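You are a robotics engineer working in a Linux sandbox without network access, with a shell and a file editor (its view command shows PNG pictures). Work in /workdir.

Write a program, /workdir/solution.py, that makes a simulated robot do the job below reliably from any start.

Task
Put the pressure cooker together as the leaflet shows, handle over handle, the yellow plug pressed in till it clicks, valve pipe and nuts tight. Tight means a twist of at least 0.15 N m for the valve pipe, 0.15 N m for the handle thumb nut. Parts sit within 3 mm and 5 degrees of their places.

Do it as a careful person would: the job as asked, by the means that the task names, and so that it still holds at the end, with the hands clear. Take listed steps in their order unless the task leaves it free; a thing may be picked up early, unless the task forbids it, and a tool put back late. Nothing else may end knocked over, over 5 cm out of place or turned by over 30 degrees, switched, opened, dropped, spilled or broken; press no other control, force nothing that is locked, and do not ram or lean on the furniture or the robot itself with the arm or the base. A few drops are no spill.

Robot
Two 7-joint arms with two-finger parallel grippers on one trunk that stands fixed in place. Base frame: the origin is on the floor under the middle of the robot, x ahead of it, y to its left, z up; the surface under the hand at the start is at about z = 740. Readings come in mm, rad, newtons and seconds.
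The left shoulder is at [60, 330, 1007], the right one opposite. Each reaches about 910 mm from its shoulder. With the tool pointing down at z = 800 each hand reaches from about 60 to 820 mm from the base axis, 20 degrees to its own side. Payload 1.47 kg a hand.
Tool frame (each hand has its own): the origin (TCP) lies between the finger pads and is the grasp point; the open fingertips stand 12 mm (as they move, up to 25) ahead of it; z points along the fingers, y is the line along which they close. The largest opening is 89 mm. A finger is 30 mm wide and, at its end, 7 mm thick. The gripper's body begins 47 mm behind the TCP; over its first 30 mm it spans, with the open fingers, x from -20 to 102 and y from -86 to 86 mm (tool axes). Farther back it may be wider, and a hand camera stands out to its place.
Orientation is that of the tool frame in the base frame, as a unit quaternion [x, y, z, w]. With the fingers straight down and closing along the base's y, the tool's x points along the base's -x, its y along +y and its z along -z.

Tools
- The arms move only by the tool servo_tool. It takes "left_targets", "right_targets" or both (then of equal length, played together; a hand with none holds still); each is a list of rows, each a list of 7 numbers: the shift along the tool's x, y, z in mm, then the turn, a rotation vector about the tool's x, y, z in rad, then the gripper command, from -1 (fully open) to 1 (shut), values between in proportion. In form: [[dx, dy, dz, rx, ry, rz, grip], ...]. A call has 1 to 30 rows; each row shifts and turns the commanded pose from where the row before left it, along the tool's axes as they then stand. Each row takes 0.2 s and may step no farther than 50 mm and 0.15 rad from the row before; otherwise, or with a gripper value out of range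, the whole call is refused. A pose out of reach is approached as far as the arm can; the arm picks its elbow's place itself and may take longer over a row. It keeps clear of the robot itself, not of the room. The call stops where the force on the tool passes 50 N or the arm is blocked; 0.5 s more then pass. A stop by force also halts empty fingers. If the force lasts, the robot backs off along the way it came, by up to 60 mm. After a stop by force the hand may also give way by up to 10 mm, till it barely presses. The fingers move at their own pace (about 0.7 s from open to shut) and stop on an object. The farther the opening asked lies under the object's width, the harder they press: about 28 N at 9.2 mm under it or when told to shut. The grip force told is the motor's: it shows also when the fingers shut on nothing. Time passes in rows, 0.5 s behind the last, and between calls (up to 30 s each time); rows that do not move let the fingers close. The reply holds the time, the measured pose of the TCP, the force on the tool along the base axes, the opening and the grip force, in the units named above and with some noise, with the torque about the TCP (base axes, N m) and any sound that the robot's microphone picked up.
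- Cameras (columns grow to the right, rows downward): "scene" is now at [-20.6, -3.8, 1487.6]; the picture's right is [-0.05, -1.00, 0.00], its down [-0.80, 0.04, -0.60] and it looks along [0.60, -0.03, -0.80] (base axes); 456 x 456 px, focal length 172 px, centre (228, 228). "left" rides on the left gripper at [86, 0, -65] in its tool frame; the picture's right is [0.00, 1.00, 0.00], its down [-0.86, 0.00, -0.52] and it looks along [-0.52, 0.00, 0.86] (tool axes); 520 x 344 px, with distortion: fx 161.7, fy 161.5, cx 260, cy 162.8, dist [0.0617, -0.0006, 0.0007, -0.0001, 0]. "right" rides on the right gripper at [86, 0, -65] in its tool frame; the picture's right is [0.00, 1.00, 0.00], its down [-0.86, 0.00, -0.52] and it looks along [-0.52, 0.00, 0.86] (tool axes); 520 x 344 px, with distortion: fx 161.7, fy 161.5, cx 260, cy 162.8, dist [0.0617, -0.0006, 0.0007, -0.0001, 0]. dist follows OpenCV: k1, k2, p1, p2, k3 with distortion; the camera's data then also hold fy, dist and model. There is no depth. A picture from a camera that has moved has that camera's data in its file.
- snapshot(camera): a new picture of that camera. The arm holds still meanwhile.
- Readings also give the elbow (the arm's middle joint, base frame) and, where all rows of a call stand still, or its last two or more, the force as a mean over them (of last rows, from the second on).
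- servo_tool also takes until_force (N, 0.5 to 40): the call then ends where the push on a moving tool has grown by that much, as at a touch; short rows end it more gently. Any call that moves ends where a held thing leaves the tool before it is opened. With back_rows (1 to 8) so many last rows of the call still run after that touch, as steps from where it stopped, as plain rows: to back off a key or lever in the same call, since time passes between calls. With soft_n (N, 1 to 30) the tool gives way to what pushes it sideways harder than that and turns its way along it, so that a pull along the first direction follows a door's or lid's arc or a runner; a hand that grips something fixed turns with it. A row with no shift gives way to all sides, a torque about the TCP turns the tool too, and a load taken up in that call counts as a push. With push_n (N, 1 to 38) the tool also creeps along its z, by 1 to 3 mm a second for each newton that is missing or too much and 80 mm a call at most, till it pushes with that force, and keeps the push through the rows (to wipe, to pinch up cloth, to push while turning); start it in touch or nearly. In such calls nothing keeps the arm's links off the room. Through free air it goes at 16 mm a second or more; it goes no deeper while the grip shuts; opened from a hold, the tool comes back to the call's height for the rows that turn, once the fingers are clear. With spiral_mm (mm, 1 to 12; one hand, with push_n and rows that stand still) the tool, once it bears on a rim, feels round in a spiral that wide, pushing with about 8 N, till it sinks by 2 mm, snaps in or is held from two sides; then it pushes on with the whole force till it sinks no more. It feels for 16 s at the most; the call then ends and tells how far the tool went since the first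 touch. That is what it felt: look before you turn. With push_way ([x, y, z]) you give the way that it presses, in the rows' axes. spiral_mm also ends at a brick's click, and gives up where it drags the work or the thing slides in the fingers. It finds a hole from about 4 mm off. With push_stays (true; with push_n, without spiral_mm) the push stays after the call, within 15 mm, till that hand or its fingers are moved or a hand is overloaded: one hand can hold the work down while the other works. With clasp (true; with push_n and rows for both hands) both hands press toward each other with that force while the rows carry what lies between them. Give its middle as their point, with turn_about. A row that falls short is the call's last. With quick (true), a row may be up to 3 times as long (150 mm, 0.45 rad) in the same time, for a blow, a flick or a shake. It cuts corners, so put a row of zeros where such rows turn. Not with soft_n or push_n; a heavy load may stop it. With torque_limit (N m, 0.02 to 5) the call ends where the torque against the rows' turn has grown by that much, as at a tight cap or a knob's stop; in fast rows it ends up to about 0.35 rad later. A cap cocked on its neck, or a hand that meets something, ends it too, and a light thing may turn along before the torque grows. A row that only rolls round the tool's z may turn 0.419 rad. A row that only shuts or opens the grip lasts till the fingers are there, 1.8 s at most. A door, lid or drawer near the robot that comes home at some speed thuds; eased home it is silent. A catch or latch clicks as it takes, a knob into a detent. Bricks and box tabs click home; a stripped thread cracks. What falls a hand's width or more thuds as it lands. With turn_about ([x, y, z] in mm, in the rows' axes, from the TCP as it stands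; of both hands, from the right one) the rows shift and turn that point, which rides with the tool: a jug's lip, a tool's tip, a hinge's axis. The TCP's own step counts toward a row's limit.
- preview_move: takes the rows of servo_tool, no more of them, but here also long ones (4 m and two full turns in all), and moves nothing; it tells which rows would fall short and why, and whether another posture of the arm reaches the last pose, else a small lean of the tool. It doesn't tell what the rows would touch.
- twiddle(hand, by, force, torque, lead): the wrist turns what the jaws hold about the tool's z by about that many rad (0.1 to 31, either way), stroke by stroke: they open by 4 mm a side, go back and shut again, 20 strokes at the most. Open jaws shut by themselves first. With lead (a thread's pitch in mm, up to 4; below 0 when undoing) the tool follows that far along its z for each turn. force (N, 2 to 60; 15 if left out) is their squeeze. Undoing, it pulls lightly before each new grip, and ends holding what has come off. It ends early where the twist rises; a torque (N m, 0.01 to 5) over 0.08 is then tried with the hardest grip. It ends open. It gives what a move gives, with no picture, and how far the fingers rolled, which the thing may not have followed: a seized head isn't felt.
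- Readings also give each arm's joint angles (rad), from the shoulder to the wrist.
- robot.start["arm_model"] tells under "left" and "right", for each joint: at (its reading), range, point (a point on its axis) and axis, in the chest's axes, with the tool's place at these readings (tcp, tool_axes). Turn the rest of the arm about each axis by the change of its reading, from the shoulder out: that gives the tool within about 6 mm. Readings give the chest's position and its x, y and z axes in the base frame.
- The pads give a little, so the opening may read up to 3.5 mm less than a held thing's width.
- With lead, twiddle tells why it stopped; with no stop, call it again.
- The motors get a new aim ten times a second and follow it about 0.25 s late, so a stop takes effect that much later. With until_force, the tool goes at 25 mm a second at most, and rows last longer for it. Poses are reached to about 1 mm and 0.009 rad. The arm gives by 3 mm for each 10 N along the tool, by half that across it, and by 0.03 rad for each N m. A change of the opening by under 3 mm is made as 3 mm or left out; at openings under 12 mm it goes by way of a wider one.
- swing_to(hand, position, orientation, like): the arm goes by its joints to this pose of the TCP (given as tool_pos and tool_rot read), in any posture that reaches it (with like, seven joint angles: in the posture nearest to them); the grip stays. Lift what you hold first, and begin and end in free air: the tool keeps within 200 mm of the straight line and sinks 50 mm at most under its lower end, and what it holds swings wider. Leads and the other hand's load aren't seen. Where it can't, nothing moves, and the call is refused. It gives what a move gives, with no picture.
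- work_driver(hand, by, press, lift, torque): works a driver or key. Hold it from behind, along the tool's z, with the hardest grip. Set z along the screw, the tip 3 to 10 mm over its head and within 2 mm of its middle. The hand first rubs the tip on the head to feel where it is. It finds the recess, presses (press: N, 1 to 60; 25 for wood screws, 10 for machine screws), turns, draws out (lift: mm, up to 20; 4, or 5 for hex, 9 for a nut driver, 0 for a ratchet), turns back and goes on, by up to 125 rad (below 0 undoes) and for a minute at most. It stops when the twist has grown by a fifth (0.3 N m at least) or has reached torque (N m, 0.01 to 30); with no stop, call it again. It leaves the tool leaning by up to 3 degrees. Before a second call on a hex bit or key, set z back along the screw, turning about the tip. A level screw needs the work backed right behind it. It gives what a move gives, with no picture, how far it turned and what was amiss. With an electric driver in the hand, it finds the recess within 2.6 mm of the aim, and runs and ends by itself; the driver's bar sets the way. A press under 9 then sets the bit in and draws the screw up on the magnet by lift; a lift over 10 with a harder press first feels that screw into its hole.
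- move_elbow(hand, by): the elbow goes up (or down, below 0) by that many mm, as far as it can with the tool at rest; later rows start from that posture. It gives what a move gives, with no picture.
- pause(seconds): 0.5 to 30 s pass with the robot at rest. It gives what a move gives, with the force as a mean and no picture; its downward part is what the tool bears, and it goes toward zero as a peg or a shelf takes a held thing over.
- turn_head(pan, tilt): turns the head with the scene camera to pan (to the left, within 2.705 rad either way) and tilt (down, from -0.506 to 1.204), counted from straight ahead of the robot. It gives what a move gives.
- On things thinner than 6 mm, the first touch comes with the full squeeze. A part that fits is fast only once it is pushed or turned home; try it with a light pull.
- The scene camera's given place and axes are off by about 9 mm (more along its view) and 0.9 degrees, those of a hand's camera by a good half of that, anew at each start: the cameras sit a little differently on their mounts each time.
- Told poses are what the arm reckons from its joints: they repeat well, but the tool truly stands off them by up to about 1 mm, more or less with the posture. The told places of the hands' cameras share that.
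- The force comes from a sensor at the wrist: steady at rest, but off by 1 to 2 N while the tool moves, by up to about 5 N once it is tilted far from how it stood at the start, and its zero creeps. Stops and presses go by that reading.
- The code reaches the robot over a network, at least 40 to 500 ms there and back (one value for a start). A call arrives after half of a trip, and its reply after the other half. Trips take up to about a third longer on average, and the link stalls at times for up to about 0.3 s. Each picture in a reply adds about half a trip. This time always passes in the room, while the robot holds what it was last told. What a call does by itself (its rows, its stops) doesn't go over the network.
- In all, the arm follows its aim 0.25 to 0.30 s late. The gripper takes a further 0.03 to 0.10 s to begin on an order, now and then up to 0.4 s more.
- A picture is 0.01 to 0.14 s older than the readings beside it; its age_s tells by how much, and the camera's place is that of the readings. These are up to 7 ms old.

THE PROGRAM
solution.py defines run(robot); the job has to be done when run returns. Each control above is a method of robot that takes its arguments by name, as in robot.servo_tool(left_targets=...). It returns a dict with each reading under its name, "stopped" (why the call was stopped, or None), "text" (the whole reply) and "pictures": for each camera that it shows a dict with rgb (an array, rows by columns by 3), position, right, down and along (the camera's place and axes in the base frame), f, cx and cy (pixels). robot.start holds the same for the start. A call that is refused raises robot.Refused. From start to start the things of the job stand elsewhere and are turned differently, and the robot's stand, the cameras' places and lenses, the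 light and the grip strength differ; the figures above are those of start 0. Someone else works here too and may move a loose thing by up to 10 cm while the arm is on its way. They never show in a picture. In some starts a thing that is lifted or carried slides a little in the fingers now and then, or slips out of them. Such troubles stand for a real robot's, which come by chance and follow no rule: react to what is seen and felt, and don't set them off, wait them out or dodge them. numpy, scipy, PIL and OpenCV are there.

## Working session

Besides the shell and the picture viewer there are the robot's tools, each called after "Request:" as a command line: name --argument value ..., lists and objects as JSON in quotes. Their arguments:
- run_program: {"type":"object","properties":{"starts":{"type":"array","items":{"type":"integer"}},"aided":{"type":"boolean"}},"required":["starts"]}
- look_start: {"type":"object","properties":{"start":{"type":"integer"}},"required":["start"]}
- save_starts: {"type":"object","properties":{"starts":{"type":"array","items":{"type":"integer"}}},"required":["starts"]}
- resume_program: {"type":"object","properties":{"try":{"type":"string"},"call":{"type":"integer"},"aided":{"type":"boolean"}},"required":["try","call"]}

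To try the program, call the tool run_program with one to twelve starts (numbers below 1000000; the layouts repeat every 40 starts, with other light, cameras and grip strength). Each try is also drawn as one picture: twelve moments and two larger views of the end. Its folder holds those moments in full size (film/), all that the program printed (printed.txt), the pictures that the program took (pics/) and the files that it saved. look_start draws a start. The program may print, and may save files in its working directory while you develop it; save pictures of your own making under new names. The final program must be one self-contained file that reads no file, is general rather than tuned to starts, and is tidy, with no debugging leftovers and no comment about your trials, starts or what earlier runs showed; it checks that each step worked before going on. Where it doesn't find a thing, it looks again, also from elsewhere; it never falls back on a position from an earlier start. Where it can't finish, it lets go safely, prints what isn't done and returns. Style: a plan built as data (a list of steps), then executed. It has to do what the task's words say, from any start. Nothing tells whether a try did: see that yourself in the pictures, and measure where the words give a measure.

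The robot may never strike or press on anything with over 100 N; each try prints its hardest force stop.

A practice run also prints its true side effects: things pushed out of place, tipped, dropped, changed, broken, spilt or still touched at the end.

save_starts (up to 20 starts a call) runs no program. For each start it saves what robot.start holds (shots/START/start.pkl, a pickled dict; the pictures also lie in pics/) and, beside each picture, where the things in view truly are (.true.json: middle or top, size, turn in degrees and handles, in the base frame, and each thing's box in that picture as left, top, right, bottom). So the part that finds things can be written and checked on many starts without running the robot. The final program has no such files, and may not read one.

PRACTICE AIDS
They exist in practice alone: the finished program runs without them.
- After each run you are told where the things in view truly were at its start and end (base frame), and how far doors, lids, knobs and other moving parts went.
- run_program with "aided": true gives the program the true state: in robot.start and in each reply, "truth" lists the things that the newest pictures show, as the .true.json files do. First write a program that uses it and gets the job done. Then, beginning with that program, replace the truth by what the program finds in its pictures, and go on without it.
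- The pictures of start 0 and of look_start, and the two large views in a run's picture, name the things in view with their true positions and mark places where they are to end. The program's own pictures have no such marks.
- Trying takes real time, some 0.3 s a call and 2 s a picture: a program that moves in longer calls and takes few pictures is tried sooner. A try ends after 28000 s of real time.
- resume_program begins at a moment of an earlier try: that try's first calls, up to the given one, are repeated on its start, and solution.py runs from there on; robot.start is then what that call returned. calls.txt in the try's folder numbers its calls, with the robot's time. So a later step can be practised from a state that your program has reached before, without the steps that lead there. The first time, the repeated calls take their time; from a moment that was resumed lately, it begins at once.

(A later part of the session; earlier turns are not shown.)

```bash
cd /workdir && cat src/a_head.py src/b_solids.py src/c_view.py
```

```text
"""Assemble the pressure cooker as its leaflet shows.

Lengths are in mm, forces in N, angles in rad unless a name says otherwise.
"""
from collections import namedtuple
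from dataclasses import dataclass, field
from functools import lru_cache
from itertools import product

import cv2
import numpy as np
from scipy.optimize import least_squares
from scipy.spatial.transform import Rotation

# ---------------------------------------------------------------- geometry

X, Y, Z = np.eye(3)
rad = np.radians
norm = np.linalg.norm


def vec(*values):
    return np.array(values, float)


def unit(v):
    return v / np.maximum(norm(v, axis=-1, keepdims=True), 1e-9)


def turn(rotvec):
    return Rotation.from_rotvec(rotvec).as_matrix()


def rotvec(matrix):
    return Rotation.from_matrix(matrix).as_rotvec()


def wrap(angle):
    return (angle + np.pi) % (2 * np.pi) - np.pi


def heading(v):
    return float(np.arctan2(v[1], v[0]))


def toward(angle):
    return vec(np.cos(angle), np.sin(angle), 0)


class Pose:
    """A rigid placement: origin p and axes R."""

    def __init__(self, p=(0, 0, 0), R=np.eye(3)):
        self.p, self.R = np.array(p, float), np.array(R, float)

    def __matmul__(self, other):
        if isinstance(other, Pose):
            return Pose(self.p + self.R @ other.p, self.R @ other.R)
        return self.p + np.asarray(other, float) @ self.R.T

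    def inverse(self):
        return Pose(-self.R.T @ self.p, self.R.T)

    def shifted(self, by):
        return Pose(self.p + by, self.R)

    def nudged(self, by):
        """The pose moved by a shift and a rotation vector in its own axes."""
        return self @ Pose(by[:3], turn(by[3:]))

    @property
    def yaw(self):
        return heading(self.R[:, 0])

    @property
    def tilt(self):
        return float(np.arccos(np.clip(self.R[2, 2], -1, 1)))


def upright(p, yaw=0.0):
    return Pose(p, turn(Z * yaw))


def degrees(first, last, step):
    return rad(np.arange(first, last + step / 2, step))


# ---------------------------------------------------------------- solids

SKIN = 0.1


def slab(start, way, low, high):
    """The stretch of start + t * way, for t from 0 to 1, that lies between low and high."""
    way = np.where(np.abs(way) < 1e-9, 1e-9, way)
    a, b = (low + SKIN - start) / way, (high - SKIN - start) / way
    return np.maximum(np.minimum(a, b), 0), np.minimum(np.maximum(a, b), 1)


def segment(a, b):
    """Points along a straight edge, and their tangents."""
    count = int(np.clip(norm(b - a) / 1.6, 1, 24))
    share = (np.arange(count)[:, None] + 0.5) / count
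    return a + share * (b - a), np.tile(unit(b - a), (count, 1))


def circle(centre, radius):
    """Points round a level circle, and their tangents."""
    a = np.linspace(0, 2 * np.pi, int(np.clip(4 * radius, 20, 120)), endpoint=False)
    out = np.stack([np.cos(a), np.sin(a), 0 * a], 1)
    return centre + radius * out, np.cross(Z, out)


def distance(excess):
    """The signed distance to a solid, from how far points lie beyond each of its bounds."""
    return norm(np.maximum(excess, 0), axis=-1) + np.minimum(excess.max(-1), 0)


class Tube(namedtuple("Tube", "inner outer low high x", defaults=(0.0,))):
    """An upright tube or rod, with its axis at (x, 0)."""

    def hides(self, pts, eye):
        way = eye - pts
        t0, t1 = slab(pts[..., 2], way[..., 2], self.low, self.high)
        start, way = pts[..., :2] - (self.x, 0), way[..., :2]
        nearest = np.clip(-(start * way).sum(-1) / ((way * way).sum(-1) + 1e-9), t0, t1)
        r0, r1, least = (norm(start + way * t[..., None], axis=-1) for t in (t0, t1, nearest))
        return (t0 < t1) & (least < self.outer - SKIN) & (np.maximum(r0, r1) > self.inner + SKIN)

    def gap(self, pts):
        r = norm(pts[:, :2] - (self.x, 0), axis=1)
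        return distance(np.stack([np.maximum(r - self.outer, self.inner - r if self.inner else -self.outer),
                                  np.maximum(self.low - pts[:, 2], pts[:, 2] - self.high)], 1))

    def moved(self, x, z):
        return Tube(self.inner, self.outer, self.low + z, self.high + z, self.x + x)

    def edges(self, eye):
        """Its circles, and its sides as seen from eye."""
        axis = X * self.x
        found = [circle(axis + Z * z, r) for r in (self.inner, self.outer) if r for z in (self.low, self.high)]
        gap = norm((eye - axis)[:2])
        if gap > 1.2 * self.outer:
            for side in (-1, 1):
                foot = axis + self.outer * toward(heading(eye - axis) + side * np.arccos(self.outer / gap))
                found.append(segment(foot + Z * self.low, foot + Z * self.high))
        return found


class Box(namedtuple("Box", "x0 x1 y0 y1 low high")):
    def hides(self, pts, eye):
        t0, t1 = slab(pts, eye - pts, np.array(self[::2]), np.array(self[1::2]))
        return t0.max(-1) < t1.min(-1)

    def gap(self, pts):
        return distance(np.maximum(np.array(self[::2]) - pts, pts - np.array(self[1::2])))

    def moved(self, x, z):
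        return Box(*(np.array(self) + (x, x, 0, 0, z, z)))

    def edges(self, eye):
        xs, ys, zs = self[:2], self[2:4], self[4:]
        return ([segment(vec(xs[0], y, z), vec(xs[1], y, z)) for y in ys for z in zs]
                + [segment(vec(x, ys[0], z), vec(x, ys[1], z)) for x in xs for z in zs]
                + [segment(vec(x, y, zs[0]), vec(x, y, zs[1])) for x in xs for y in ys])


def hidden(solids, pose, pts, eye):
    """Which of the points the solids at pose hide from eye."""
    back = pose.inverse()
    pts, eye = back @ pts, back @ eye
    return np.any([solid.hides(pts, eye) for solid in solids], 0)


@lru_cache(maxsize=256)
def wireframe(solids):
    return np.concatenate([pts for solid in solids for pts, _ in solid.edges(vec(1000, 0, 0))])


def separation(solids, pose, others, other_pose, far=40.0):
    """The distance between two groups of solids, up to far; below zero where they overlap."""
    least, there = far, pose.inverse() @ other_pose
    for these, those, placed in ((solids, others, there), (others, solids, there.inverse())):
        pts, bounds = placed @ wireframe(those), wireframe(these)
        pts = pts[((pts > bounds.min(0) - far) & (pts < bounds.max(0) + far)).all(1)]
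        if len(pts):
            least = min(least, *(solid.gap(pts).min() for solid in these))
    return float(least)


# ---------------------------------------------------------------- the robot's hand

FULL_OPENING = 88.8
FINGER = 15.0  # half a finger's width
CAMERA_AXES = turn([-0.4260, -0.4259, 1.5285])
CAMERAS = {"left": Pose((86.1, 0.7, -65.5), CAMERA_AXES), "right": Pose((87.0, -0.85, -65.7), CAMERA_AXES)}
CAMERA_AND_WRIST = (Box(25, 102, -25, 25, -110, -47), Box(-45, 50, -55, 55, -260, -77))


def tip_length(opening):
    """How far the fingertips stand ahead of the TCP at this opening."""
    return float(np.interp(opening, [0, 11, 22, 36, 53, 71, 89], [24.5, 25.0, 24.9, 24.2, 22.1, 18.1, 12.0]))


def hand_solids(opening, margin=0.0):
    """Boxes round the fingers and the gripper's body, in the tool frame."""
    half, tip, wide = round(opening) / 2, tip_length(round(opening)), FINGER + margin
    boxes = [Box(-22, 30, -86, 86, -105, -47 + margin)]
    for side in (-1, 1):
        boxes += [Box(-wide, wide, *sorted((side * (half + 0.5), side * (half + 8 + margin))), -50, tip),
                  Box(-wide - 3, wide + 5, *sorted((side * (half + 2), side * (half + 45))), -50, tip - 33)]
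    return tuple(boxes)


# ---------------------------------------------------------------- the things
# Each has its origin under its middle. Pot, lid and handle have theirs on the
# cooker's axis, with x along the handles.

TABLE = 740.0
TRAY_FLOOR, TRAY_RIM, STAND = 4.0, 12.0, 8.0
FLANGE, LIP, LID_SEAT = 117.0, 123.0, 113.3
BOSS_TOP, STEM_TOP = 35.6, 47.0
SOCKET_X, SOCKET_TOP = -50.0, 29.3
BRACKET_TOP, STUD_TOP, STUDS_X = 17.0, 42.0, (94.0, 136.0)
TAB_TOP = 12.0
WASHER_STAND = vec(75, 35, 0)


def yellow(rgb, table):
    r, g, b = np.moveaxis(rgb, -1, 0)
    glint = (g > 1.25 * table[1]) & (g - b > 2 * np.abs(r - g) + 26)
    return glint | (g - b > 0.33 * (g + b) + 4)


def blue(rgb, table):
    return rgb[..., 2] - rgb[..., 0] > 0.14 * (rgb[..., 2] + rgb[..., 0]) + 8


def black(rgb, table):
    red, _, blue_share = np.moveaxis(rgb / table, -1, 0)
    greyer_than_shade = blue_share > red * np.interp(red, (0.3, 0.42, 0.6), (0.8, 1.06, 1.2))
    return (red < 0.68) & (blue_share < 1.05) & greyer_than_shade & ~blue(rgb, table)


@dataclass(frozen=True, eq=False)
class Kind:
    """A kind of thing. The solids in the slice telling have this tint.

    Small round parts are held with the fingertips at the height hold.
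    """
    name: str
    solids: tuple
    tint: object = None
    hold: float = 0.0
    telling: slice = field(default_factory=lambda: slice(None))

    @property
    def body(self):
        """The thickest of its solids."""
        return max(self.solids, key=lambda solid: solid.outer)

    @property
    def width(self):
        return 2 * self.body.outer

    @property
    def height(self):
        return max(solid.high for solid in self.solids)


def tray_rims(half):
    return (Box(-150, 150, -half, 3 - half, TRAY_FLOOR, TRAY_RIM), Box(-150, 150, half - 3, half, TRAY_FLOOR, TRAY_RIM),
            Box(-165, -162, -100, 100, TRAY_FLOOR, TRAY_RIM), Box(162, 165, -100, 100, TRAY_FLOOR, TRAY_RIM))


TRAYS = Kind("tray of the gasket", tray_rims(115)), Kind("tray of the lid", tray_rims(120))
RESTS = Kind("rests", (Box(66, 84, 26, 44, 0, TRAY_FLOOR + STAND),
                       *(Box(x - 10, x + 10, y - 10, y + 10, 0, 20) for x in (-13, 113) for y in (-63, 63))))
POT = Kind("pot", (Tube(80, 83.3, 0, LIP), Tube(83.3, 94.3, FLANGE - 3, FLANGE),
                   Box(83, 150, -12, 12, 98, 111), Box(150, 234, -13.7, 13.7, 98, 129.5)), black, telling=slice(3, 4))
GASKET = Kind("gasket", (Tube(85.7, 93.4, 0, 8),))
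LID = Kind("lid", (Tube(0, 99.2, 0, 13.5), Tube(0, 96.5, 13.5, 16.5), Tube(0, 14, 22, BOSS_TOP),
                   Tube(0, 3.9, BOSS_TOP, STEM_TOP - 1), Tube(5.6, 8.6, 20, SOCKET_TOP, SOCKET_X),
                   Box(80.3, 145.9, -13, 13, 14.5, BRACKET_TOP),
                   *(Tube(0, 2.8, BRACKET_TOP, STUD_TOP - 0.5, x) for x in STUDS_X)))
HANDLE = Kind("handle", (Box(82.3, 150, -13.8, 13.8, 0, TAB_TOP), Box(150, 234, -13, 13, 0, 17),
                         *(Tube(3.55, 3.6, TAB_TOP - 0.01, TAB_TOP, x) for x in STUDS_X)), black, telling=slice(1))
PLUG = Kind("plug", (Tube(0, 4.7, 0, 8), Tube(0, 7.9, 8, 19.5)), yellow, 10.0)
WASHER = Kind("washer", (Tube(4.3, 10.9, 0, 3),), blue, -0.5)
PIPE = Kind("valve pipe", (Tube(0, 10.9, 0, 13.7), Tube(0, 3.3, 13.7, 29.3)), yellow, 4.0)
WEIGHT = Kind("weight", (Tube(0, 13.9, 0, 16), Tube(0, 13.8, 16, 24.5)), black, 10.0, slice(1, None))
NUT = Kind("nut", (Tube(0, 6.8, 0, 5), Tube(3, 10.5, 5, 16)), black, 8.0)
SMALL = (PLUG, WASHER, PIPE, WEIGHT, NUT)


@dataclass(eq=False)
class Thing:
    """A thing at a pose, with the solids of what has been mounted on it."""
    kind: Kind
    pose: Pose
    mounted: tuple = ()
    inspected: bool = False

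    @property
    def solids(self):
        return self.kind.solids + self.mounted

    @property
    def middle(self):
        pts = wireframe(self.kind.solids)
        return self.pose @ ((pts.min(0) + pts.max(0)) / 2)

# ---------------------------------------------------------------- pictures

def sample(image, uv, how=cv2.INTER_LINEAR):
    """The image's values at the pixel places uv, of any shape; zero outside."""
    flat = np.nan_to_num(uv, nan=-99).astype(np.float32).reshape(-1, 2)
    count = len(flat)
    flat = np.concatenate([flat, np.zeros((-count % 1024, 2), np.float32)]).reshape(-1, 1024, 2)
    got = cv2.remap(image, flat, None, how)
    return got.reshape(-1, *image.shape[2:])[:count].reshape(*uv.shape[:-1], *image.shape[2:])


class View:
    """One picture with its camera. mount corrects the told pose of the camera."""

    def __init__(self, picture, mount=np.zeros(6), side=None, opening=FULL_OPENING):
        axes = np.stack([picture[key] for key in ("right", "down", "along")], 1)
        self.told = Pose(picture["position"], Rotation.from_matrix(axes).as_matrix())
        self.camera = self.told.nudged(mount)
        self.focal = vec(picture["f"], picture.get("fy", picture["f"]))
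        self.centre = vec(picture["cx"], picture["cy"]) - 0.5
        self.dist = picture.get("dist", np.zeros(5))
        self.rgb = picture["rgb"].astype(np.float32)
        self.grounds, self.masks = {}, {}
        self.tool = self.told @ CAMERAS[side].inverse() if side else None
        self.covers = [(hand_solids(opening, 2.0), self.tool)] if side else []

    def shows(self, pts, covers=()):
        """Which points lie in the picture, with neither the hand nor one of the covers before them."""
        uv = np.nan_to_num(self.project(pts), nan=-1)
        seen = ((uv > 3) & (uv < np.array(self.rgb.shape[1::-1]) - 4)).all(-1)
        for solids, pose in (*self.covers, *covers):
            seen &= ~hidden(solids, pose, pts, self.camera.p)
        return seen

    def project(self, pts):
        local = self.camera.inverse() @ pts
        depth = np.where(local[..., 2] > 5, local[..., 2], np.nan)
        x, y = local[..., 0] / depth, local[..., 1] / depth
        k1, k2, p1, p2, k3 = self.dist
        r2 = np.minimum(x * x + y * y, 8)
        k = 1 + r2 * (k1 + r2 * (k2 + r2 * k3))
        bent = np.stack([x * k + 2 * p1 * x * y + p2 * (r2 + 2 * x * x),
                         y * k + 2 * p2 * x * y + p1 * (r2 + 2 * y * y)], -1)
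        return bent * self.focal + self.centre

    def outline(self, solids, pose, covers=()):
        """The edges of the solids at pose that show here: points and tangents in their own frame."""
        eye = pose.inverse() @ self.camera.p
        pts, tangents = map(np.concatenate, zip(*[edge for solid in solids for edge in solid.edges(eye)]))
        seen = self.shows(pose @ pts, [(solids, pose), *covers])
        return pts[seen], tangents[seen]

    def sparse_outline(self, solids, pose, covers, count):
        """The outline thinned to count points at most, and a weight that falls to zero as little of it shows."""
        pts, tangents = self.outline(solids, pose, covers)
        weight = (len(pts) >= 10) * len(pts) / (len(pts) + 0.08 * len(wireframe(solids)))
        return pts[::1 + len(pts) // count], tangents[::1 + len(pts) // count], weight

    def normals(self, pose, pts, tangents):
        """Where the points of an outline lie in the picture, and its normals there."""
        uv = self.project(pose @ pts)
        along = unit(self.project(pose @ (pts + 0.2 * tangents)) - uv)
        return uv, along[..., ::-1] * (1, -1)

    def snap(self, uv, normals, reach):
        """The clearest edge along each normal within reach pixels: its offset and its strength."""
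        offsets = np.arange(-reach - 0.5, reach + 0.51, 0.25)
        across = uv[:, None] + normals[:, None] * offsets[:, None]
        side = normals[:, None, ::-1] * (0.7, -0.7)
        profile = sum(sample(self.rgb, across + k * side, cv2.INTER_CUBIC) for k in (-1, 0, 1)) / 3
        slope = norm(profile[:, 4:] - profile[:, :-4], axis=-1)
        offsets = offsets[2:-2]
        peaks = (slope[:, 1:-1] >= slope[:, :-2]) & (slope[:, 1:-1] > slope[:, 2:])
        merit = peaks * np.sqrt(slope[:, 1:-1]) * np.exp(-0.5 * (offsets[1:-1] / reach) ** 2)
        best, rows = merit.argmax(1) + 1, np.arange(len(uv))
        a, b, c = (slope[rows, best + k] for k in (-1, 0, 1))
        fine = np.clip(0.5 * (a - c) / np.minimum(a - 2 * b + c, -1e-6), -0.5, 0.5)
        return offsets[best] + 0.25 * fine, b * peaks.any(1)

    def rays(self, uv):
        """Unit rays through the pixel places, in the camera's axes."""
        bent = (uv - self.centre) / self.focal
        flat = cv2.undistortPointsIter(bent.reshape(-1, 1, 2).astype(float), np.eye(3), np.asarray(self.dist, float), None, None,
                                       (cv2.TERM_CRITERIA_COUNT, 30, 0)).reshape(-1, 2)
        return unit(np.c_[flat, np.ones(len(flat))])

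    def on_level(self, uv, z):
        """Where the rays through the pixel places meet the height z."""
        rays = self.rays(uv) @ self.camera.R.T
        return self.camera.p + rays * ((z - self.camera.p[2]) / np.minimum(rays[:, 2:], -1e-3))

    def ground(self, z):
        """For each pixel, where its ray meets the height z."""
        if z not in self.grounds:
            shape = self.rgb.shape
            self.grounds[z] = self.on_level(np.indices(shape[:2])[::-1].reshape(2, -1).T, z).reshape(shape)
        return self.grounds[z]

    def clarity(self, uv, normals):
        """From 0 to 1: how clearly an edge with this normal runs through each pixel place."""
        if not hasattr(self, "tensor"):
            smooth = cv2.GaussianBlur(self.rgb, (0, 0), 0.7)
            gx, gy = (cv2.Sobel(smooth, -1, *axis, scale=1 / 8) for axis in ((1, 0), (0, 1)))
            self.tensor = np.stack([(gx * gx).sum(2), (gx * gy).sum(2), (gy * gy).sum(2)], -1)
        xx, xy, yy = np.moveaxis(sample(self.tensor, uv), -1, 0)
        nx, ny = normals[..., 0], normals[..., 1]
        across = np.maximum(xx * nx * nx + 2 * xy * nx * ny + yy * ny * ny, 0)
        slope = np.maximum(np.sqrt(across) - 1.2 * np.sqrt(np.maximum(xx + yy - across, 0)), 0)
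        return slope / (slope + 12)


def search(view, solids, poses, span, step, covers=(), count=400):
    """Of the poses, each shifted level by up to span, the one whose edges show best; and how well."""
    ticks = np.arange(-span, span + step / 2, step)
    shifts = np.stack([*np.meshgrid(ticks, ticks), np.zeros((len(ticks),) * 2)], -1).reshape(-1, 3)
    best = (0.0, poses[0])
    for pose in poses:
        pts, tangents, weight = view.sparse_outline(solids, pose, covers, count)
        if weight:
            normals = view.normals(pose, pts, tangents)[1]
            scores = weight * view.clarity(view.project((pose @ pts) + shifts[:, None]), normals).mean(1)
            if scores.max() > best[0]:
                best = (float(scores.max()), pose.shifted(shifts[scores.argmax()]))
    return best[::-1]


TURNS = degrees(-180, 179.5, 0.5).reshape(-1, 12)


def score_turns(view, solids, pose, covers):
    """How well the edges of the solids show when pose is turned about its z by each of TURNS."""
    scores = np.zeros(TURNS.shape)
    for row, angles in zip(scores, TURNS):
        pts, tangents, weight = view.sparse_outline(solids, pose @ upright(np.zeros(3), angles.mean()), covers, 300)
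        if weight:
            turns = turn(angles[:, None] * Z).transpose(0, 2, 1)
            row += weight * view.clarity(*view.normals(pose, pts @ turns, tangents @ turns)).mean(1)
    return scores


LEVEL = vec(5, 5, 0, 0, 0, 0)
LEVEL_TURNED = vec(5, 5, 0, 0, 0, 0.2)
LOOSE = vec(8, 8, 6, 0.12, 0.12, 0.2)


def fit(views, solids, pose, freedom, reaches=(2.5, 1.8, 1.3), covers=(), axes=np.eye(3), pivot=np.zeros(3)):
    """Move the solids onto their edges in the views.

    freedom is how far they may shift along and turn about the axes, round pivot.
    Returns the pose and the share of the edge points that found an edge.
    """
    free, start, amounts, share = freedom > 0, pose, np.zeros(np.count_nonzero(freedom)), 0.0
    frame = Pose(start @ pivot, axes)

    def placed(values):
        change = np.zeros(6)
        change[free] = values * freedom[free]
        return frame.nudged(change) @ frame.inverse() @ start

    for reach in reaches:
        matches = []
        for view in views:
            pts, tangents = view.outline(solids, pose, covers)
            if len(pts):
                uv, normals = view.normals(pose, pts, tangents)
                offsets, strength = view.snap(uv, normals, reach)
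                matches.append((view, pts, uv + normals * offsets[:, None], normals, strength))
        if sum(len(match[1]) for match in matches) < 10:
            return pose, 0.0
        strength = np.concatenate([match[4] for match in matches])

        def gaps(values):
            at = placed(values)
            return np.nan_to_num(np.concatenate([((view.project(at @ pts) - goal) * normals).sum(1)
                                                 for view, pts, goal, normals, _ in matches]))

        amounts = least_squares(lambda values: np.r_[gaps(values) * strength / (strength + 15), 0.3 * values],
                                amounts, loss="cauchy", f_scale=reach / 5, diff_step=1e-4, max_nfev=15).x
        pose = placed(amounts)
        share = float(np.mean((np.abs(gaps(amounts)) < 0.8) & (strength > 6)))
    return pose, share
```

```bash
cd /workdir && cat src/d_ring.py src/e_find.py src/m_arm.py
```

```text
# ---------------------------------------------------------------- the gasket as a gauge

def redness(rgb):
    r, g, b = np.moveaxis(rgb, -1, 0)
    return (r - g - np.maximum(g - b, 0)) / (r + 12)


def ring_rim(view, guess):
    """Rays, in the camera's axes, through the outer rim of the red ring that lies near guess."""
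    red = (redness(cv2.GaussianBlur(view.rgb, (0, 0), 0.7)) > 0.2).astype(np.uint8)
    contours = [c[::2, 0] for c in cv2.findContours(red, cv2.RETR_LIST, cv2.CHAIN_APPROX_NONE)[0] if len(c) > 40]
    if not contours:
        return np.zeros((0, 3))
    uv = np.concatenate(contours).astype(float)
    soft = cv2.GaussianBlur(red.astype(np.float32), (0, 0), 1.2)
    normals = -unit(np.stack([sample(cv2.Sobel(soft, -1, *axis), uv) for axis in ((1, 0), (0, 1))], 1))
    offsets, strength = view.snap(uv + 0.7 * normals, normals, 1.5)
    uv += (offsets[:, None] + 0.7) * normals
    here, beyond = (view.on_level(uv + k * normals, guess[2] + 6) for k in (0, 1))
    radial = (here - guess) * (1, 1, 0)
    good = ((np.abs(norm(radial, axis=1) - 93) < 22) & ((unit(beyond - here) * unit(radial)).sum(1) > 0.3)
            & (strength > 8) & view.shows(here) & view.shows(here + 6 * unit(radial)))
    return view.rays(uv[good])


def rim_gaps(camera, rays, ring):
    """By how many pixels each ray misses the outer rim of the gasket at pose ring."""
    corner, local = 2.0, ring.inverse() @ camera
    ways = rays @ local.R.T
    sink = np.minimum(ways[:, 2:], -0.02)
    low, high = (norm((local.p + ways * (z - local.p[2]) / sink)[:, :2], axis=1) for z in (corner, 8 - corner))
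    gap = (np.minimum(low, high) - (93.55 - corner)) / np.hypot(1, (high - low) / (8 - 2 * corner)) - corner
    return gap * 160 * sink[:, 0] / (4 - local.p[2])


def solve_mount(views, guess):
    """The camera's true seat on the hand, from views of the gasket lying near guess.

    Returns the correction, the gasket's place, and the worst view's misfit in pixels.
    """
    rims = [ring_rim(view, guess) for view in views]
    if min(map(len, rims)) < 30:
        return np.zeros(6), guess, np.inf
    scale = vec(5, 5, 5, 0.01, 0.01, 0.01, 50, 50, 0.2)

    def gaps(x):
        ring = Pose(vec(x[6], x[7], 0) + guess)
        return [rim_gaps(view.told.nudged(x[:6]), rim, ring) + x[8] for view, rim in zip(views, rims)]

    x = np.zeros(9)
    for width in (3, 0.3):
        x = least_squares(lambda x: np.concatenate([*gaps(x), 0.3 * x / scale]), x,
                          loss="cauchy", f_scale=width, x_scale=scale).x
    return x[:6], guess + vec(x[6], x[7], 0), max(float(np.median(np.abs(gap))) for gap in gaps(x))


def fit_ring(views, guess, tilting):
    """The gasket's pose near the pose guess, and its misfit in pixels."""
    rims = [ring_rim(view, guess.p) for view in views]
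    if min(map(len, rims)) < 30:
        return guess, np.inf
    freedom = vec(20, 20, 10, 0.2, 0.2, 0) if tilting else vec(20, 20, 0, 0, 0, 0)

    def gaps(x):
        return np.concatenate([rim_gaps(view.camera, rim, guess.nudged(x * freedom)) for view, rim in zip(views, rims)])

    x = np.zeros(6)
    for width in (3, 0.3):
        x = least_squares(lambda x: np.r_[gaps(x), 0.2 * x], x, loss="cauchy", f_scale=width).x
    return guess.nudged(x * freedom), float(np.median(np.abs(gaps(x))))



# ---------------------------------------------------------------- finding things in pictures

WORK_AREA = vec(340, -640), vec(930, 680)


def in_work_area(pts):
    return ((pts[..., :2] > WORK_AREA[0]) & (pts[..., :2] < WORK_AREA[1])).all(-1)


def tinted(view, tint):
    """Which pixels have this tint."""
    if tint not in view.masks:
        on_table = in_work_area(view.ground(TABLE + 8))
        view.masks[tint] = tint(cv2.GaussianBlur(view.rgb, (0, 0), 0.7), np.median(view.rgb[on_table | ~on_table.any()], 0))
    return view.masks[tint]


def coverage(view, kind, pose):
    """The share of the thing's silhouette at pose that has its tint."""
    solids = kind.solids[kind.telling]
    uv = np.maximum(np.nan_to_num(view.project(pose @ wireframe(solids))), 0).astype(int)
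    (left, top), (right, bottom) = uv.min(0), uv.max(0) + 2
    inside = hidden(solids, pose, view.ground(TABLE - 5)[top:bottom, left:right], view.camera.p)
    return float(tinted(view, kind.tint)[top:bottom, left:right][inside].sum() / max(inside.sum(), 40))


def blobs(view, tint, areas, covers=()):
    """The pixel places of each patch of this tint that shows whole and would cover such an area of the table."""
    ground = view.ground(TABLE + 8)
    on_table = in_work_area(ground)
    mask = cv2.morphologyEx(tinted(view, tint).astype(np.uint8), cv2.MORPH_CLOSE, np.ones((3, 3)))
    count, labels = cv2.connectedComponents(mask)
    footprint = np.abs(np.cross(*np.gradient(ground, axis=(0, 1)))[..., 2])
    sizes = np.bincount(labels.ravel(), footprint.ravel())
    patches = [labels == k for k in range(1, count) if areas[0] < sizes[k] < areas[1]]
    return [np.argwhere(patch)[:, ::-1] for patch in patches
            if on_table[patch].all() and view.shows(ground[patch], covers).mean() > 0.97]


def resting(kind, axes):
    """The pose with these axes in which a small part rests over the origin."""
    pts = wireframe(kind.solids) @ axes.T
    low, high = pts.min(0), pts.max(0)
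    return Pose(-vec(*(low + high)[:2] / 2, low[2]), axes)


@lru_cache
def attitudes(kind):
    """The ways a small part can rest: standing, on its head, on its side or, the pipe, tipped onto its stem."""
    if kind.height < kind.body.outer:
        return [Pose()]
    sides = [turn(Z * yaw) @ turn(Y * rad(tilt)) for tilt in ((90, 116) if kind is PIPE else (90,)) for yaw in degrees(0, 345, 15)]
    return [resting(kind, axes) for axes in (np.eye(3), turn(X * np.pi), *sides)]


def match_shape(view, blob, floor, kind):
    """The attitude in which the part covers the blob best: how well, from 0 to 1, and its pose."""
    centre = view.on_level(blob.mean(0)[None], floor + kind.height / 2)[0]
    margin = int(2200 / (view.camera.p[2] - floor))
    low, high = blob.min(0) - margin, blob.max(0) + margin + 1
    seen = np.zeros(high - low, bool)
    seen[tuple((blob - low).T)] = True
    far = view.on_level(np.argwhere(seen | True) + low, floor - 1)
    seen, best = seen.ravel(), (0.0, None)
    for rank, attitude in enumerate(attitudes(kind)):
        pose = attitude.shifted((centre[0], centre[1], floor))
        drawn = hidden(kind.solids[kind.telling], pose, far, view.camera.p)
        if drawn.any():
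            pose = pose.shifted(0.92 * (far[seen].mean(0) - far[drawn].mean(0)))
            drawn = hidden(kind.solids[kind.telling], pose, far, view.camera.p)
            overlap = (drawn & seen).sum() / (drawn | seen).sum() - 0.04 * (rank > 0) - 0.1 * (rank == 1)
            best = max(best, (overlap, pose), key=lambda match: match[0])
    return best


def small_parts(view, floor_at, covers, within):
    """The small parts that lie within this distance of the camera's foot."""
    found = []
    for tint in (yellow, blue, black):
        for blob in blobs(view, tint, (110, 1500), covers):
            p = view.on_level(blob.mean(0)[None], TABLE + 12)[0]
            if norm((p - view.camera.p)[:2]) < within:
                overlap, pose, kind = max(((*match_shape(view, blob, floor_at(p), kind), kind)
                                           for kind in SMALL if kind.tint is tint), key=lambda match: match[0])
                if overlap > 0.55:
                    found.append(Thing(kind, pose))
    return found


def spot_gasket(view, z):
    """Where most red pixels lie on a circle of the gasket's size, and the share of it that they cover."""
    ground = view.ground(z + 6)
    red = ground[in_work_area(ground) & (redness(view.rgb) > 0.25)][:, :2]
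    if len(red) < 50:
        return None, 0.0
    rim = circle(np.zeros(3), 89.5)[0][:, :2]
    centres = (red[::1 + len(red) // 400, None] + rim).reshape(-1, 2)
    votes, xs, ys = np.histogram2d(*centres.T, [np.arange(a, b, 4) for a, b in zip(*WORK_AREA)])
    i, j = np.unravel_index(cv2.GaussianBlur(votes, (0, 0), 1).argmax(), votes.shape)
    centre = vec(xs[i] + 2, ys[j] + 2, z)
    return Pose(centre), float(np.mean(norm(rim[:, None] + centre[:2] - red, axis=-1).min(1) < 6))


def on_axis(solids):
    return tuple(solid for solid in solids if isinstance(solid, Tube) and not solid.x)


def spot_turn(view, thing, pose, covers=(), bias=0.0):
    """The pose turned about its axis so that what is off the thing's axis shows best, and how well it does.

    bias is the score by which a far turn has to beat those near the present one.
    """
    boxes = tuple(solid for solid in thing.solids if isinstance(solid, Box))
    rods = [tuple(solid for solid in thing.solids if isinstance(solid, Tube) and side * solid.x > 0) for side in (-1, 1)]
    covers = [(on_axis(thing.solids), pose), *covers]
    scores = np.mean([score_turns(view, group, pose, covers) for group in (boxes, *rods) if group], 0)
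    if thing.kind.tint:
        scores *= [[0.3 + 0.7 * coverage(view, thing.kind, pose @ upright(np.zeros(3), angle))] for angle in TURNS.mean(1)]
    choice = np.argmax(scores + bias * (np.abs(TURNS) < 0.14))
    return pose @ upright(np.zeros(3), TURNS.flat[choice]), float(scores.flat[choice])


def spot_round(view, kind, z, covers=()):
    """The pose of the pot or lid whose rim and handle show best, and how well."""
    rim = kind.solids[:2]
    places = [Pose((x, y, z)) for x in np.arange(480, 861, 95.0) for y in np.arange(-240, 561, 100.0)]
    pose, score = search(view, rim, places, 50, 3, covers, 60)
    return spot_turn(view, Thing(kind, pose), search(view, rim, [pose], 4, 1, covers)[0], covers)[0], score


def spot_tilt(views, lid):
    """The pose of a lid that may lie askew near where it was, and the share of its edges that show there."""
    rim, level = on_axis(lid.solids), upright(lid.pose.p, lid.pose.yaw)
    starts = [level] + [level @ Pose(Z * 40 * tilt, turn(toward(way) * tilt))
                        for tilt in (0.1, 0.2, 0.3) for way in degrees(0, 315, 45)]
    fits = [fit(views, rim, search(views[-1], rim, [start], 45, 3, count=120)[0], LOOSE * (np.arange(6) < 5), (4, 2.5, 1.5))
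            for start in starts]
    pose = max(fits, key=lambda found: found[1])[0]
    pose = max((spot_turn(view, lid, pose, bias=0.06) for view in views), key=lambda found: found[1])[0]
    return fit(views, lid.solids, pose, LOOSE)


def spot_handle(view, floor_at, covers=()):
    """The pose of the long black bar, with its holes where they show, and how well it fits."""
    best = (None, 0.0)
    for blob in blobs(view, black, (2000, 9000), covers):
        pts = view.on_level(blob.astype(float), floor_at(view.on_level(blob.mean(0)[None], TABLE + 12)[0]) + 12)
        along = np.linalg.svd(pts - pts.mean(0), full_matrices=False)[2][0]
        ends = np.percentile((pts - pts.mean(0)) @ along, (0.5, 99.5))
        middle = pts.mean(0) + along * ends.mean() - Z * 12
        if abs(np.ptp(ends) - 152) > 60:
            continue
        ways = []
        for way in (along, -along):
            poses = [upright(middle, heading(way) + yaw) @ Pose(-158 * X) for yaw in degrees(-12, 12, 2)]
            pose = search(view, HANDLE.solids, poses, 30, 1.5, covers, 150)[0]
            pose, share = fit([view], HANDLE.solids, pose, LEVEL_TURNED, covers=covers, pivot=X * 158)
            holes, plain = (sample(view.rgb, view.project(pose @ np.array([(x, 0, TAB_TOP - 1) for x in xs])))
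                            for xs in (STUDS_X, (108, 122)))
            ways.append((norm(holes - plain, axis=1).sum(), pose, share))
        best = max(best, max(ways, key=lambda way: way[0])[1:], key=lambda found: found[1])
    return best


def spot_tray(view, kind, near, span, covers):
    """The pose of the tray whose middle lies within span of near."""
    poses = [upright((near[0], near[1], TABLE), yaw) for yaw in degrees(-24, 24, 2)]
    pose = search(view, kind.solids, poses, span, min(4, span / 6), covers, 70)[0]
    return fit([view], kind.solids, pose, LEVEL_TURNED, covers=covers)[0]


# ---------------------------------------------------------------- arms

DOWN = np.diag([-1.0, 1.0, -1.0])
STIFFNESS = 1.5
SHOULDERS = {"left": vec(60, 330, 1007), "right": vec(60, -330, 1007)}


class Trouble(Exception):
    """A step did not go as it should."""


def pointing_down(yaw, lean=0.0):
    """Tool axes with the camera looking toward yaw, and the fingers down but swung by lean to the camera's side."""
    return turn(Z * yaw) @ DOWN @ turn(Y * lean)


def camera_at(eye, yaw, lean=0.0):
    """The tool pose that puts the camera at eye."""
    axes = pointing_down(yaw, lean)
    return Pose(eye - axes @ CAMERAS["right"].p, axes)


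class Arm:
    """One arm: its readings, the pose last commanded, and moves in base coordinates."""

    def __init__(self, robot, readings, side):
        self.robot, self.readings, self.side = robot, readings, side
        self.shoulder, self.sense = SHOULDERS[side], 1 if side == "right" else -1
        self.aim, self.grip = self.tool, -1.0
        self.mount, self.clicks = np.zeros(6), 0

    def read(self, name):
        return np.array(self.readings[f"{self.side}_{name}"], float)

    @property
    def tool(self):
        return Pose(self.read("tool_pos"), Rotation.from_quat(self.read("tool_rot")).as_matrix())

    @property
    def opening(self):
        return float(self.read("gripper_width"))

    def call(self, name, **options):
        try:
            reply = getattr(self.robot, name)(**options)
        except self.robot.Refused as refusal:
            raise Trouble(f"the robot refused: {refusal}")
        self.readings.update(reply)
        self.clicks += "snap" in str(reply.get("heard"))
        return reply

    def bearing(self, p):
        return heading(p - self.shoulder)

    def roll(self, pose):
        """The last joint's angle at this pose, from the middle of its range, with the elbow up."""
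        return wrap(self.bearing(pose.p) - heading(pose.R[:, 1]) - np.pi / 2)

    def slack(self, pose):
        """How far the arm is from being stretched out at this pose."""
        axis = pose.R[:, 2]
        wrist = pose.p - 247 * axis - self.shoulder
        return 648 - norm(wrist - 76 * unit(wrist - axis * (wrist @ axis)))

    def within_reach(self, pose):
        """The pose, drawn in toward the shoulder if the arm would be stretched out there."""
        inward = -toward(self.bearing(pose.p))
        poses = [pose.shifted(inward * by) for by in range(0, 200, 5)]
        return next((near for near in poses if self.slack(near) > 5), pose)

    def is_at(self, pose):
        off = pose.inverse() @ self.tool
        return norm(off.p) < 5 and norm(rotvec(off.R)) < 0.06

    def is_plain(self):
        """Whether the elbow is up and the wrist is bent the usual way."""
        joints = self.read("joint angles")
        return max(abs(self.sense * joints[0] - self.bearing(self.tool.p)), abs(joints[4])) < 1.5 and joints[5] > 0

    def way_between(self, start, goal, step):
        """Poses along the straight way to goal, rolling the way that the last joint allows."""
        normal = np.cross(start.R[:, 2], goal.R[:, 2])
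        swing = unit(normal) * np.arctan2(norm(normal), start.R[:, 2] @ goal.R[:, 2])
        twist = heading((start.R.T @ turn(-swing) @ goal.R)[:, 0])
        plain = start.R[2, 2] < -0.85 and self.is_plain()
        joint = self.sense * self.read("joint angles")[6] if plain else self.roll(start)
        wanted = self.roll(goal) - joint - wrap(self.bearing(goal.p) - self.bearing(start.p))
        twist = wanted + wrap(twist - wanted)
        count = int(np.ceil(max(norm(goal.p - start.p) / step, np.hypot(norm(swing), twist) / 0.14, 1)))
        return [Pose(start.p + s * (goal.p - start.p), turn(s * swing) @ start.R @ turn(Z * s * twist))
                for s in np.arange(1, count + 1) / count]

    def follow(self, poses, **options):
        """Go through the poses, one row each. Returns the last reply."""
        for first in range(0, len(poses), 30):
            rows = []
            for pose in poses[first:first + 30]:
                change, self.aim = self.aim.inverse() @ pose, pose
                rows.append([float(v) for v in (*change.p, *rotvec(change.R), self.grip)])
            reply = self.call("servo_tool", **{f"{self.side}_targets": rows}, **options)
            if reply["stopped"] or not (options or self.is_at(self.aim)):
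                self.aim = self.tool
                break
            off = self.aim.inverse() @ self.tool
            self.aim = self.tool if options else self.aim.nudged(0.25 * np.r_[off.p, rotvec(off.R)])
        return reply

    def approach(self, *goals, step=45.0):
        """Go through free air by way of the goals, as far as the arm reaches."""
        poses = [self.aim]
        for goal in goals:
            poses += self.way_between(poses[-1], goal, step)
        stopped = self.follow(poses[1:])["stopped"]
        if stopped:
            raise Trouble(f"the {self.side} arm did not get through: {stopped}")

    def move(self, *goals, step=45.0):
        self.approach(*goals, step=step)
        if not self.is_at(goals[-1]):
            raise Trouble(f"the {self.side} arm fell short")

    def swing(self, goal):
        """Go to goal by the joints, into the plain posture with the elbow up. Tells whether there was a way."""
        like = [self.sense * self.bearing(goal.p), 0, 0, 1.9, 0, 1.3, self.sense * self.roll(goal)]
        self.approach(self.aim.shifted(Z * 60))
        try:
            self.call("swing_to", hand=self.side, position=self.within_reach(goal.shifted(Z * 60)).p.tolist(),
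                      orientation=Rotation.from_matrix(goal.R).as_quat().tolist(), like=[float(angle) for angle in like])
        except Trouble:
            return False
        self.aim = self.tool
        self.approach(goal)
        return True

    def set_opening(self, opening):
        self.grip = float(np.clip(1 - 2 * opening / FULL_OPENING, -1, 1))
        return self.follow([self.aim])

    def settle(self, goal, within=0.4):
        """Go to goal, and correct a few times for what the arm stays off it sideways."""
        self.move(goal)
        for _ in range(4):
            off = (goal.p - self.tool.p) * (1, 1, 0)
            if norm(off) < within:
                break
            self.follow([self.aim.shifted(0.8 * off)])

    def touch(self, way, force, step=1.5):
        """Go along way till the push has grown by force. Tells whether it has."""
        reply = self.follow(self.way_between(self.aim, self.aim.shifted(way), step), until_force=force)
        return bool(reply["stopped"])

    def spin(self, angle, step, **options):
        """Roll about the tool's z, by step in each row."""
        angles = np.linspace(0, angle, int(np.ceil(abs(angle) / step)) + 1)[1:]
        return self.follow([self.aim @ upright(np.zeros(3), angle) for angle in angles], **options)

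    def creep(self, angle):
        """Roll by one small step. Returns the torque on the tool about the vertical."""
        self.spin(angle, angle)
        return self.read("wrist_torque")[2]

    def ease(self):
        """Take off the push that a pressing call has left."""
        for _ in range(4):
            push = self.read("force")[2]
            if push < 1.5:
                break
            self.follow([self.aim.shifted(Z * push / STIFFNESS)])
        self.aim = self.tool

    def twist(self):
        """The torque on the tool about the vertical, as a mean of a few readings."""
        torques = []
        for _ in range(3):
            self.call("pause", seconds=0.5)
            torques.append(self.read("wrist_torque")[2])
        return float(np.mean(torques))

    def look(self):
        picture = self.robot.snapshot(camera=self.side)["pictures"][self.side]
        return View(picture, self.mount, self.side, self.opening)
```

```bash
cd /workdir && cat src/n_bench.py
```

```text
# ---------------------------------------------------------------- the bench: what is where, and how to get there

PARKING = {"left": vec(400, 450, 1020), "right": vec(400, -450, 1020)}
STATIONS = (("left", vec(620, 330, 1120)), ("right", vec(620, -320, 1120)), ("right", vec(640, 0, 1150)))
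STATION_SHIFTS = (vec(0, 0, 0), vec(-90, 70, -20), vec(70, -70, -20))
GAUGE_VIEWS = ((110, (-40, 0, 0)), (250, (-40, 0, 0)), (180, (-120, 70, 10)), (180, (-120, -70, 10)), (180, (-100, 0, 90)))
MOST_ROLL = 2.35


def best(options, merit, lack):
    """The option of the highest merit, which must not be below zero."""
    merits = [merit(option) for option in options]
    if not merits or max(merits) < 0:
        raise Trouble(lack)
    return options[int(np.argmax(merits))]


def apart(p, q):
    return float(norm((p - q)[:2]))


def from_path(p, a, b):
    """The level distance of p from the straight way between a and b."""
    way = (b - a)[:2]
    return apart(p, a + (b - a) * np.clip((p - a)[:2] @ way / (way @ way + 1e-9), 0, 1))


def is_lying(thing):
    return abs(thing.pose.R[2, 2]) < 0.5


class Bench:
    """The two arms, and the things on the table as last seen."""

    def __init__(self, robot):
        readings = dict(robot.start)
        self.arms = {side: Arm(robot, readings, side) for side in SHOULDERS}
        self.things = []
        self.fitted = []
        self.barred = []
        self.load = None
        self.view = None

    def all_of(self, *kinds):
        return [thing for thing in self.things if thing.kind in kinds]

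    def one(self, kind):
        return next(iter(self.all_of(kind)), None)

    def put(self, kind, pose):
        """Note the pose of a thing of which there is only one."""
        if self.one(kind) is None:
            self.things.append(Thing(kind, pose))
        self.one(kind).pose = pose

    def covers(self, but=None):
        return [(thing.solids, thing.pose) for thing in self.all_of(POT, LID) if thing is not but]

    def floor_at(self, p):
        for rests in self.all_of(RESTS):
            if apart(rests.pose @ WASHER_STAND, p) < 14:
                return TABLE + TRAY_FLOOR + STAND
        on_tray = any((np.abs(tray.pose.inverse() @ p)[:2] < (163, 113)).all() for tray in self.all_of(*TRAYS))
        return TABLE + TRAY_FLOOR * on_tray

    # Room for the hand

    def fitness(self, arm, pose, opening, but=None):
        """Up to 10: how well the arm reaches pose and the hand has room there. Below zero it does not."""
        merit = min(10, arm.slack(pose) / 3, 20 * (MOST_ROLL - abs(arm.roll(pose))))
        if any(norm(pose.p - other.p) < 15 and norm(rotvec(other.R.T @ pose.R)) < 0.6 for other in self.barred):
            merit = min(merit, 0.1)
        hand = hand_solids(opening) + CAMERA_AND_WRIST
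        for thing in self.things:
            if merit > 0 and thing is not but and apart(thing.middle, pose.p) < 330:
                merit = min(merit, separation(hand, pose, thing.solids, thing.pose, 12.0) - 1.5)
        return merit

    def nearest_arm(self, p):
        return self.arms["left" if p[1] > 170 else "right"]

    def bulk(self, arm, pose):
        """How far the hand at pose, with what it holds, reaches below the TCP and sideways."""
        pts = np.array([vec(0, 0, -28 if pose.R[2, 2] < -0.85 else -50), vec(105, 0, 0)])
        if self.load and self.load.arm is arm:
            pts = np.r_[pts, (pose @ self.load.held) @ wireframe(self.load.thing.solids) - pose.p]
        return -pts[:, 2].min(), norm(pts[:, :2], axis=1).max()

    def travel(self, arm, goal):
        """Bring the hand to goal over all that lies between."""
        for other in self.arms.values():
            if other is not arm and apart(other.aim.p, goal.p) < 480:
                self.park(other)
        start, level = arm.aim, TABLE + 60
        if apart(start.p, goal.p) < 25 and norm(rotvec(start.R.T @ goal.R)) < 0.15:
            return arm.move(goal)
        hang, radius = np.maximum(self.bulk(arm, start), self.bulk(arm, goal))
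        pot = self.one(POT)
        if pot is None or any(from_path(pot.pose @ (X * x), start.p, goal.p) < reach + radius
                              for x, reach in ((0, 110), (150, 30), (220, 30))):
            level = 10 + max([TABLE + 130] + [(pose @ wireframe(solids))[:, 2].max() for solids, pose in self.covers()])
        up, over = (arm.within_reach(pose.shifted(Z * max(level + hang - pose.p[2], 0))) for pose in (start, goal))
        arm.approach(*((up, over) if arm.is_plain() else (up,)))
        if not (arm.is_at(over) or arm.swing(over)):
            arm.approach(over)
            if not (arm.is_at(over) or arm.swing(over)):
                raise Trouble(f"the {arm.side} arm finds no way")
        if norm(over.p - goal.p) > 0 or not arm.is_at(goal):
            arm.move(goal)

    def park(self, arm):
        if norm(arm.aim.p - PARKING[arm.side]) > 10:
            arm.approach(arm.aim.shifted(Z * max(990 - arm.aim.p[2], 0)), Pose(PARKING[arm.side], pointing_down(np.pi)))

    # Looking

    def look_over(self, arm, p, height, yaw=np.pi):
        """A view down on p, as near to this height and yaw as the hand finds room."""
        def pose_of(option):
            more, turned, lean = option
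            return camera_at(p + Z * (height + more) - toward(yaw + turned) * (20 - height * np.tan(lean)),
                             yaw + turned, lean)

        options = sorted(product((0, 30, 60, 120), degrees(-180, 150, 30), (0, rad(25))),
                         key=lambda option: option[0] + 20 * abs(option[1]) + 150 * option[2])
        for pose in map(pose_of, options):
            if self.fitness(arm, pose, arm.opening) > 5:
                self.travel(arm, pose)
                self.view = arm.look()
                return self.view
        raise Trouble("there is no room to look from")

    def note_small_parts(self, view, within):
        """Put what the view shows of the small parts in place of what was known there."""
        found = small_parts(view, self.floor_at, self.covers(), within)
        for thing in self.all_of(*SMALL):
            in_sight = apart(thing.middle, view.camera.p) < within - 10 and view.shows(
                circle(thing.middle, 24)[0], self.covers()).all()
            if in_sight or any(apart(thing.middle, other.middle) < 16 for other in found):
                self.things.remove(thing)
        found = [thing for thing in found if all(apart(thing.middle, pot.pose.p) > 95 for pot in self.all_of(POT))]
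        self.things += found
        return found

    def survey(self, shift=STATION_SHIFTS[0]):
        """Look over the whole table, and note all that is not yet part of the cooker."""
        views = []
        for side, eye in STATIONS:
            self.travel(self.arms[side], camera_at(eye + shift, np.pi, rad(20)))
            views.append(self.arms[side].look())
        left, right, middle = views

        def note(kind, findings, least):
            pose, merit = max(findings, key=lambda finding: finding[1])
            if merit > least:
                self.put(kind, pose)

        if LID in self.fitted:
            pose, score = spot_round(middle, LID, TABLE + LID_SEAT)
            if score > 0.2 and apart(pose.p, self.one(LID).pose.p) > 20:
                self.put(LID, pose)
                self.one(POT).pose.p = pose.p - Z * LID_SEAT
        else:
            note(POT, [spot_round(middle, POT, TABLE)], 0.2)
            note(LID, [spot_round(left, LID, TABLE + TRAY_FLOOR, self.covers(self.one(LID)))], 0.2)
        if GASKET not in self.fitted:
            note(GASKET, [spot_gasket(view, TABLE + z) for view in (right, middle) for z in (TRAY_FLOOR + STAND, FLANGE)], 0.4)
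        for tray, view, kind in zip(TRAYS, (right, left), (GASKET, LID)):
            if self.one(tray):
                self.put(tray, spot_tray(view, tray, self.one(tray).pose.p, 12, self.covers()))
            elif self.one(kind):
                self.put(tray, spot_tray(view, tray, self.one(kind).pose.p - X * 45, 100, self.covers()))
        if self.one(TRAYS[0]):
            self.put(RESTS, self.one(TRAYS[0]).pose)
        if HANDLE not in self.fitted:
            note(HANDLE, [spot_handle(view, self.floor_at, self.covers()) for view in (left, middle)], 0.1)
        for view in (left, middle, right):
            self.note_small_parts(view, 330)

    def track(self, view, thing, all_round=False):
        """Correct the thing's pose from a close view; with all_round, that of a pot or lid which may have been moved.

        Returns how far it stands or is turned from where it was thought to be; endlessly far if it does not show.
        """
        covers, pivot = self.covers(thing) * (LID not in self.fitted), X * 158 * (thing.kind is HANDLE)
        if thing.kind is GASKET:
            pose, misfit = fit_ring([view], thing.pose, False)
            shows = misfit < 0.6
        elif all_round:
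            pose = thing.pose
            for span, step in ((108, 3), (4, 1)):
                pose = search(view, on_axis(thing.solids), [pose], span, step, covers, 250)[0]
            pose, score = spot_turn(view, thing, pose, covers, 0.06)
            pose, share = fit([view], thing.solids, pose, LEVEL_TURNED, covers=covers)
            shows = share > 0.42 and score > 0.1
        else:
            turned = [thing.pose @ upright(pivot, yaw) @ Pose(-pivot) for yaw in degrees(-8, 8, 2)]
            pose = search(view, thing.solids, turned, 7.5, 1.25, covers, 250)[0]
            pose, share = fit([view], thing.solids, pose, LEVEL_TURNED, covers=covers, pivot=pivot)
            shows = share > 0.35
        if not shows:
            return np.inf
        moved = max(apart(pose @ pivot, thing.pose @ pivot), 50 * abs(wrap(pose.yaw - thing.pose.yaw)) * all_round)
        thing.pose = pose
        if thing.kind is LID and LID in self.fitted:
            self.one(POT).pose = Pose(pose.p - Z * LID_SEAT, self.one(POT).pose.R)
        return moved

    def look_across(self, arm, thing, p, height):
        """A view down on p with the thing's length across the picture, where it is widest."""
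        yaws = thing.pose.yaw + vec(1, -1) * np.pi / 2
        return self.look_over(arm, p, height, min(yaws, key=lambda yaw: abs(arm.roll(Pose(p, pointing_down(yaw))))))

    def look_round(self, arm, p):
        """Views down on p from three sides."""
        return [self.look_over(arm, p, 190, arm.bearing(p) + np.pi + side) for side in (2, -2, 0)]

    def inspect(self, arm, thing):
        """Look closely at the thing. Returns it as it is seen now, or None."""
        if thing.kind in SMALL:
            p = thing.middle
            thing.inspected = True
            view = self.look_over(arm, p, 135)
            thing = min(self.note_small_parts(view, 150), key=lambda other: apart(other.middle, p), default=None)
            if thing is None or apart(thing.middle, p) > 20:
                return None
            thing.pose = fit([view], thing.solids, thing.pose, LEVEL_TURNED if is_lying(thing) else LEVEL, (1.6, 1.2),
                             pivot=Z * thing.kind.height / 2)[0]
            thing.inspected = True
            return thing
        if thing.kind is GASKET and thing.pose.p[2] > TABLE + FLANGE / 2:
            pose, misfit = fit_ring(self.look_round(arm, thing.middle), thing.pose, True)
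            thing.pose = pose if misfit < 0.6 else thing.pose
            return thing if misfit < 0.6 else None
        if thing.kind is GASKET:
            view = self.look_over(arm, thing.middle, 190)
        elif thing.kind is HANDLE:
            view = self.look_across(arm, thing, thing.middle, 190)
            thing.pose = spot_handle(view, self.floor_at, self.covers())[0] or thing.pose
        else:
            view = self.look_across(arm, thing, thing.pose @ vec(55, 0, LIP if thing.kind is POT else 15), 200)
        return thing if self.track(view, thing, thing.kind in (POT, LID)) < 25 else None

    def find(self, kind, arm=None):
        """A thing of this kind, freshly seen from near. Where it is not found, the table is looked over anew."""
        for shift in (*STATION_SHIFTS, None):
            for _ in range(5 if kind in SMALL else 2):
                alike = [thing for thing in self.all_of(*SMALL) if thing.kind.tint is kind.tint and not thing.inspected]
                thing = self.one(kind) or next(iter(alike), None)
                thing = thing and self.inspect(arm or self.nearest_arm(thing.middle), thing)
                if thing and thing.kind is kind:
                    return thing
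            if shift is not None:
                self.survey(shift)
        raise Trouble(f"the {kind.name} was not found")

    def gauge(self, arm, ring):
        """Find how the hand's camera truly sits, from five views of the gasket at ring. Returns its place."""
        views = []
        for yaw, offset in GAUGE_VIEWS:
            poses = [Pose(ring + Z * height + offset, pointing_down(rad(yaw))) for height in range(85, 200, 20)]
            self.travel(arm, next((pose for pose in poses if self.fitness(arm, pose, arm.opening) > 8), poses[-1]))
            views.append(arm.look())
        mount, ring, misfit = solve_mount(views, ring)
        if misfit > 0.4:
            raise Trouble("the views of the gasket do not agree")
        arm.mount = mount
        return ring
```

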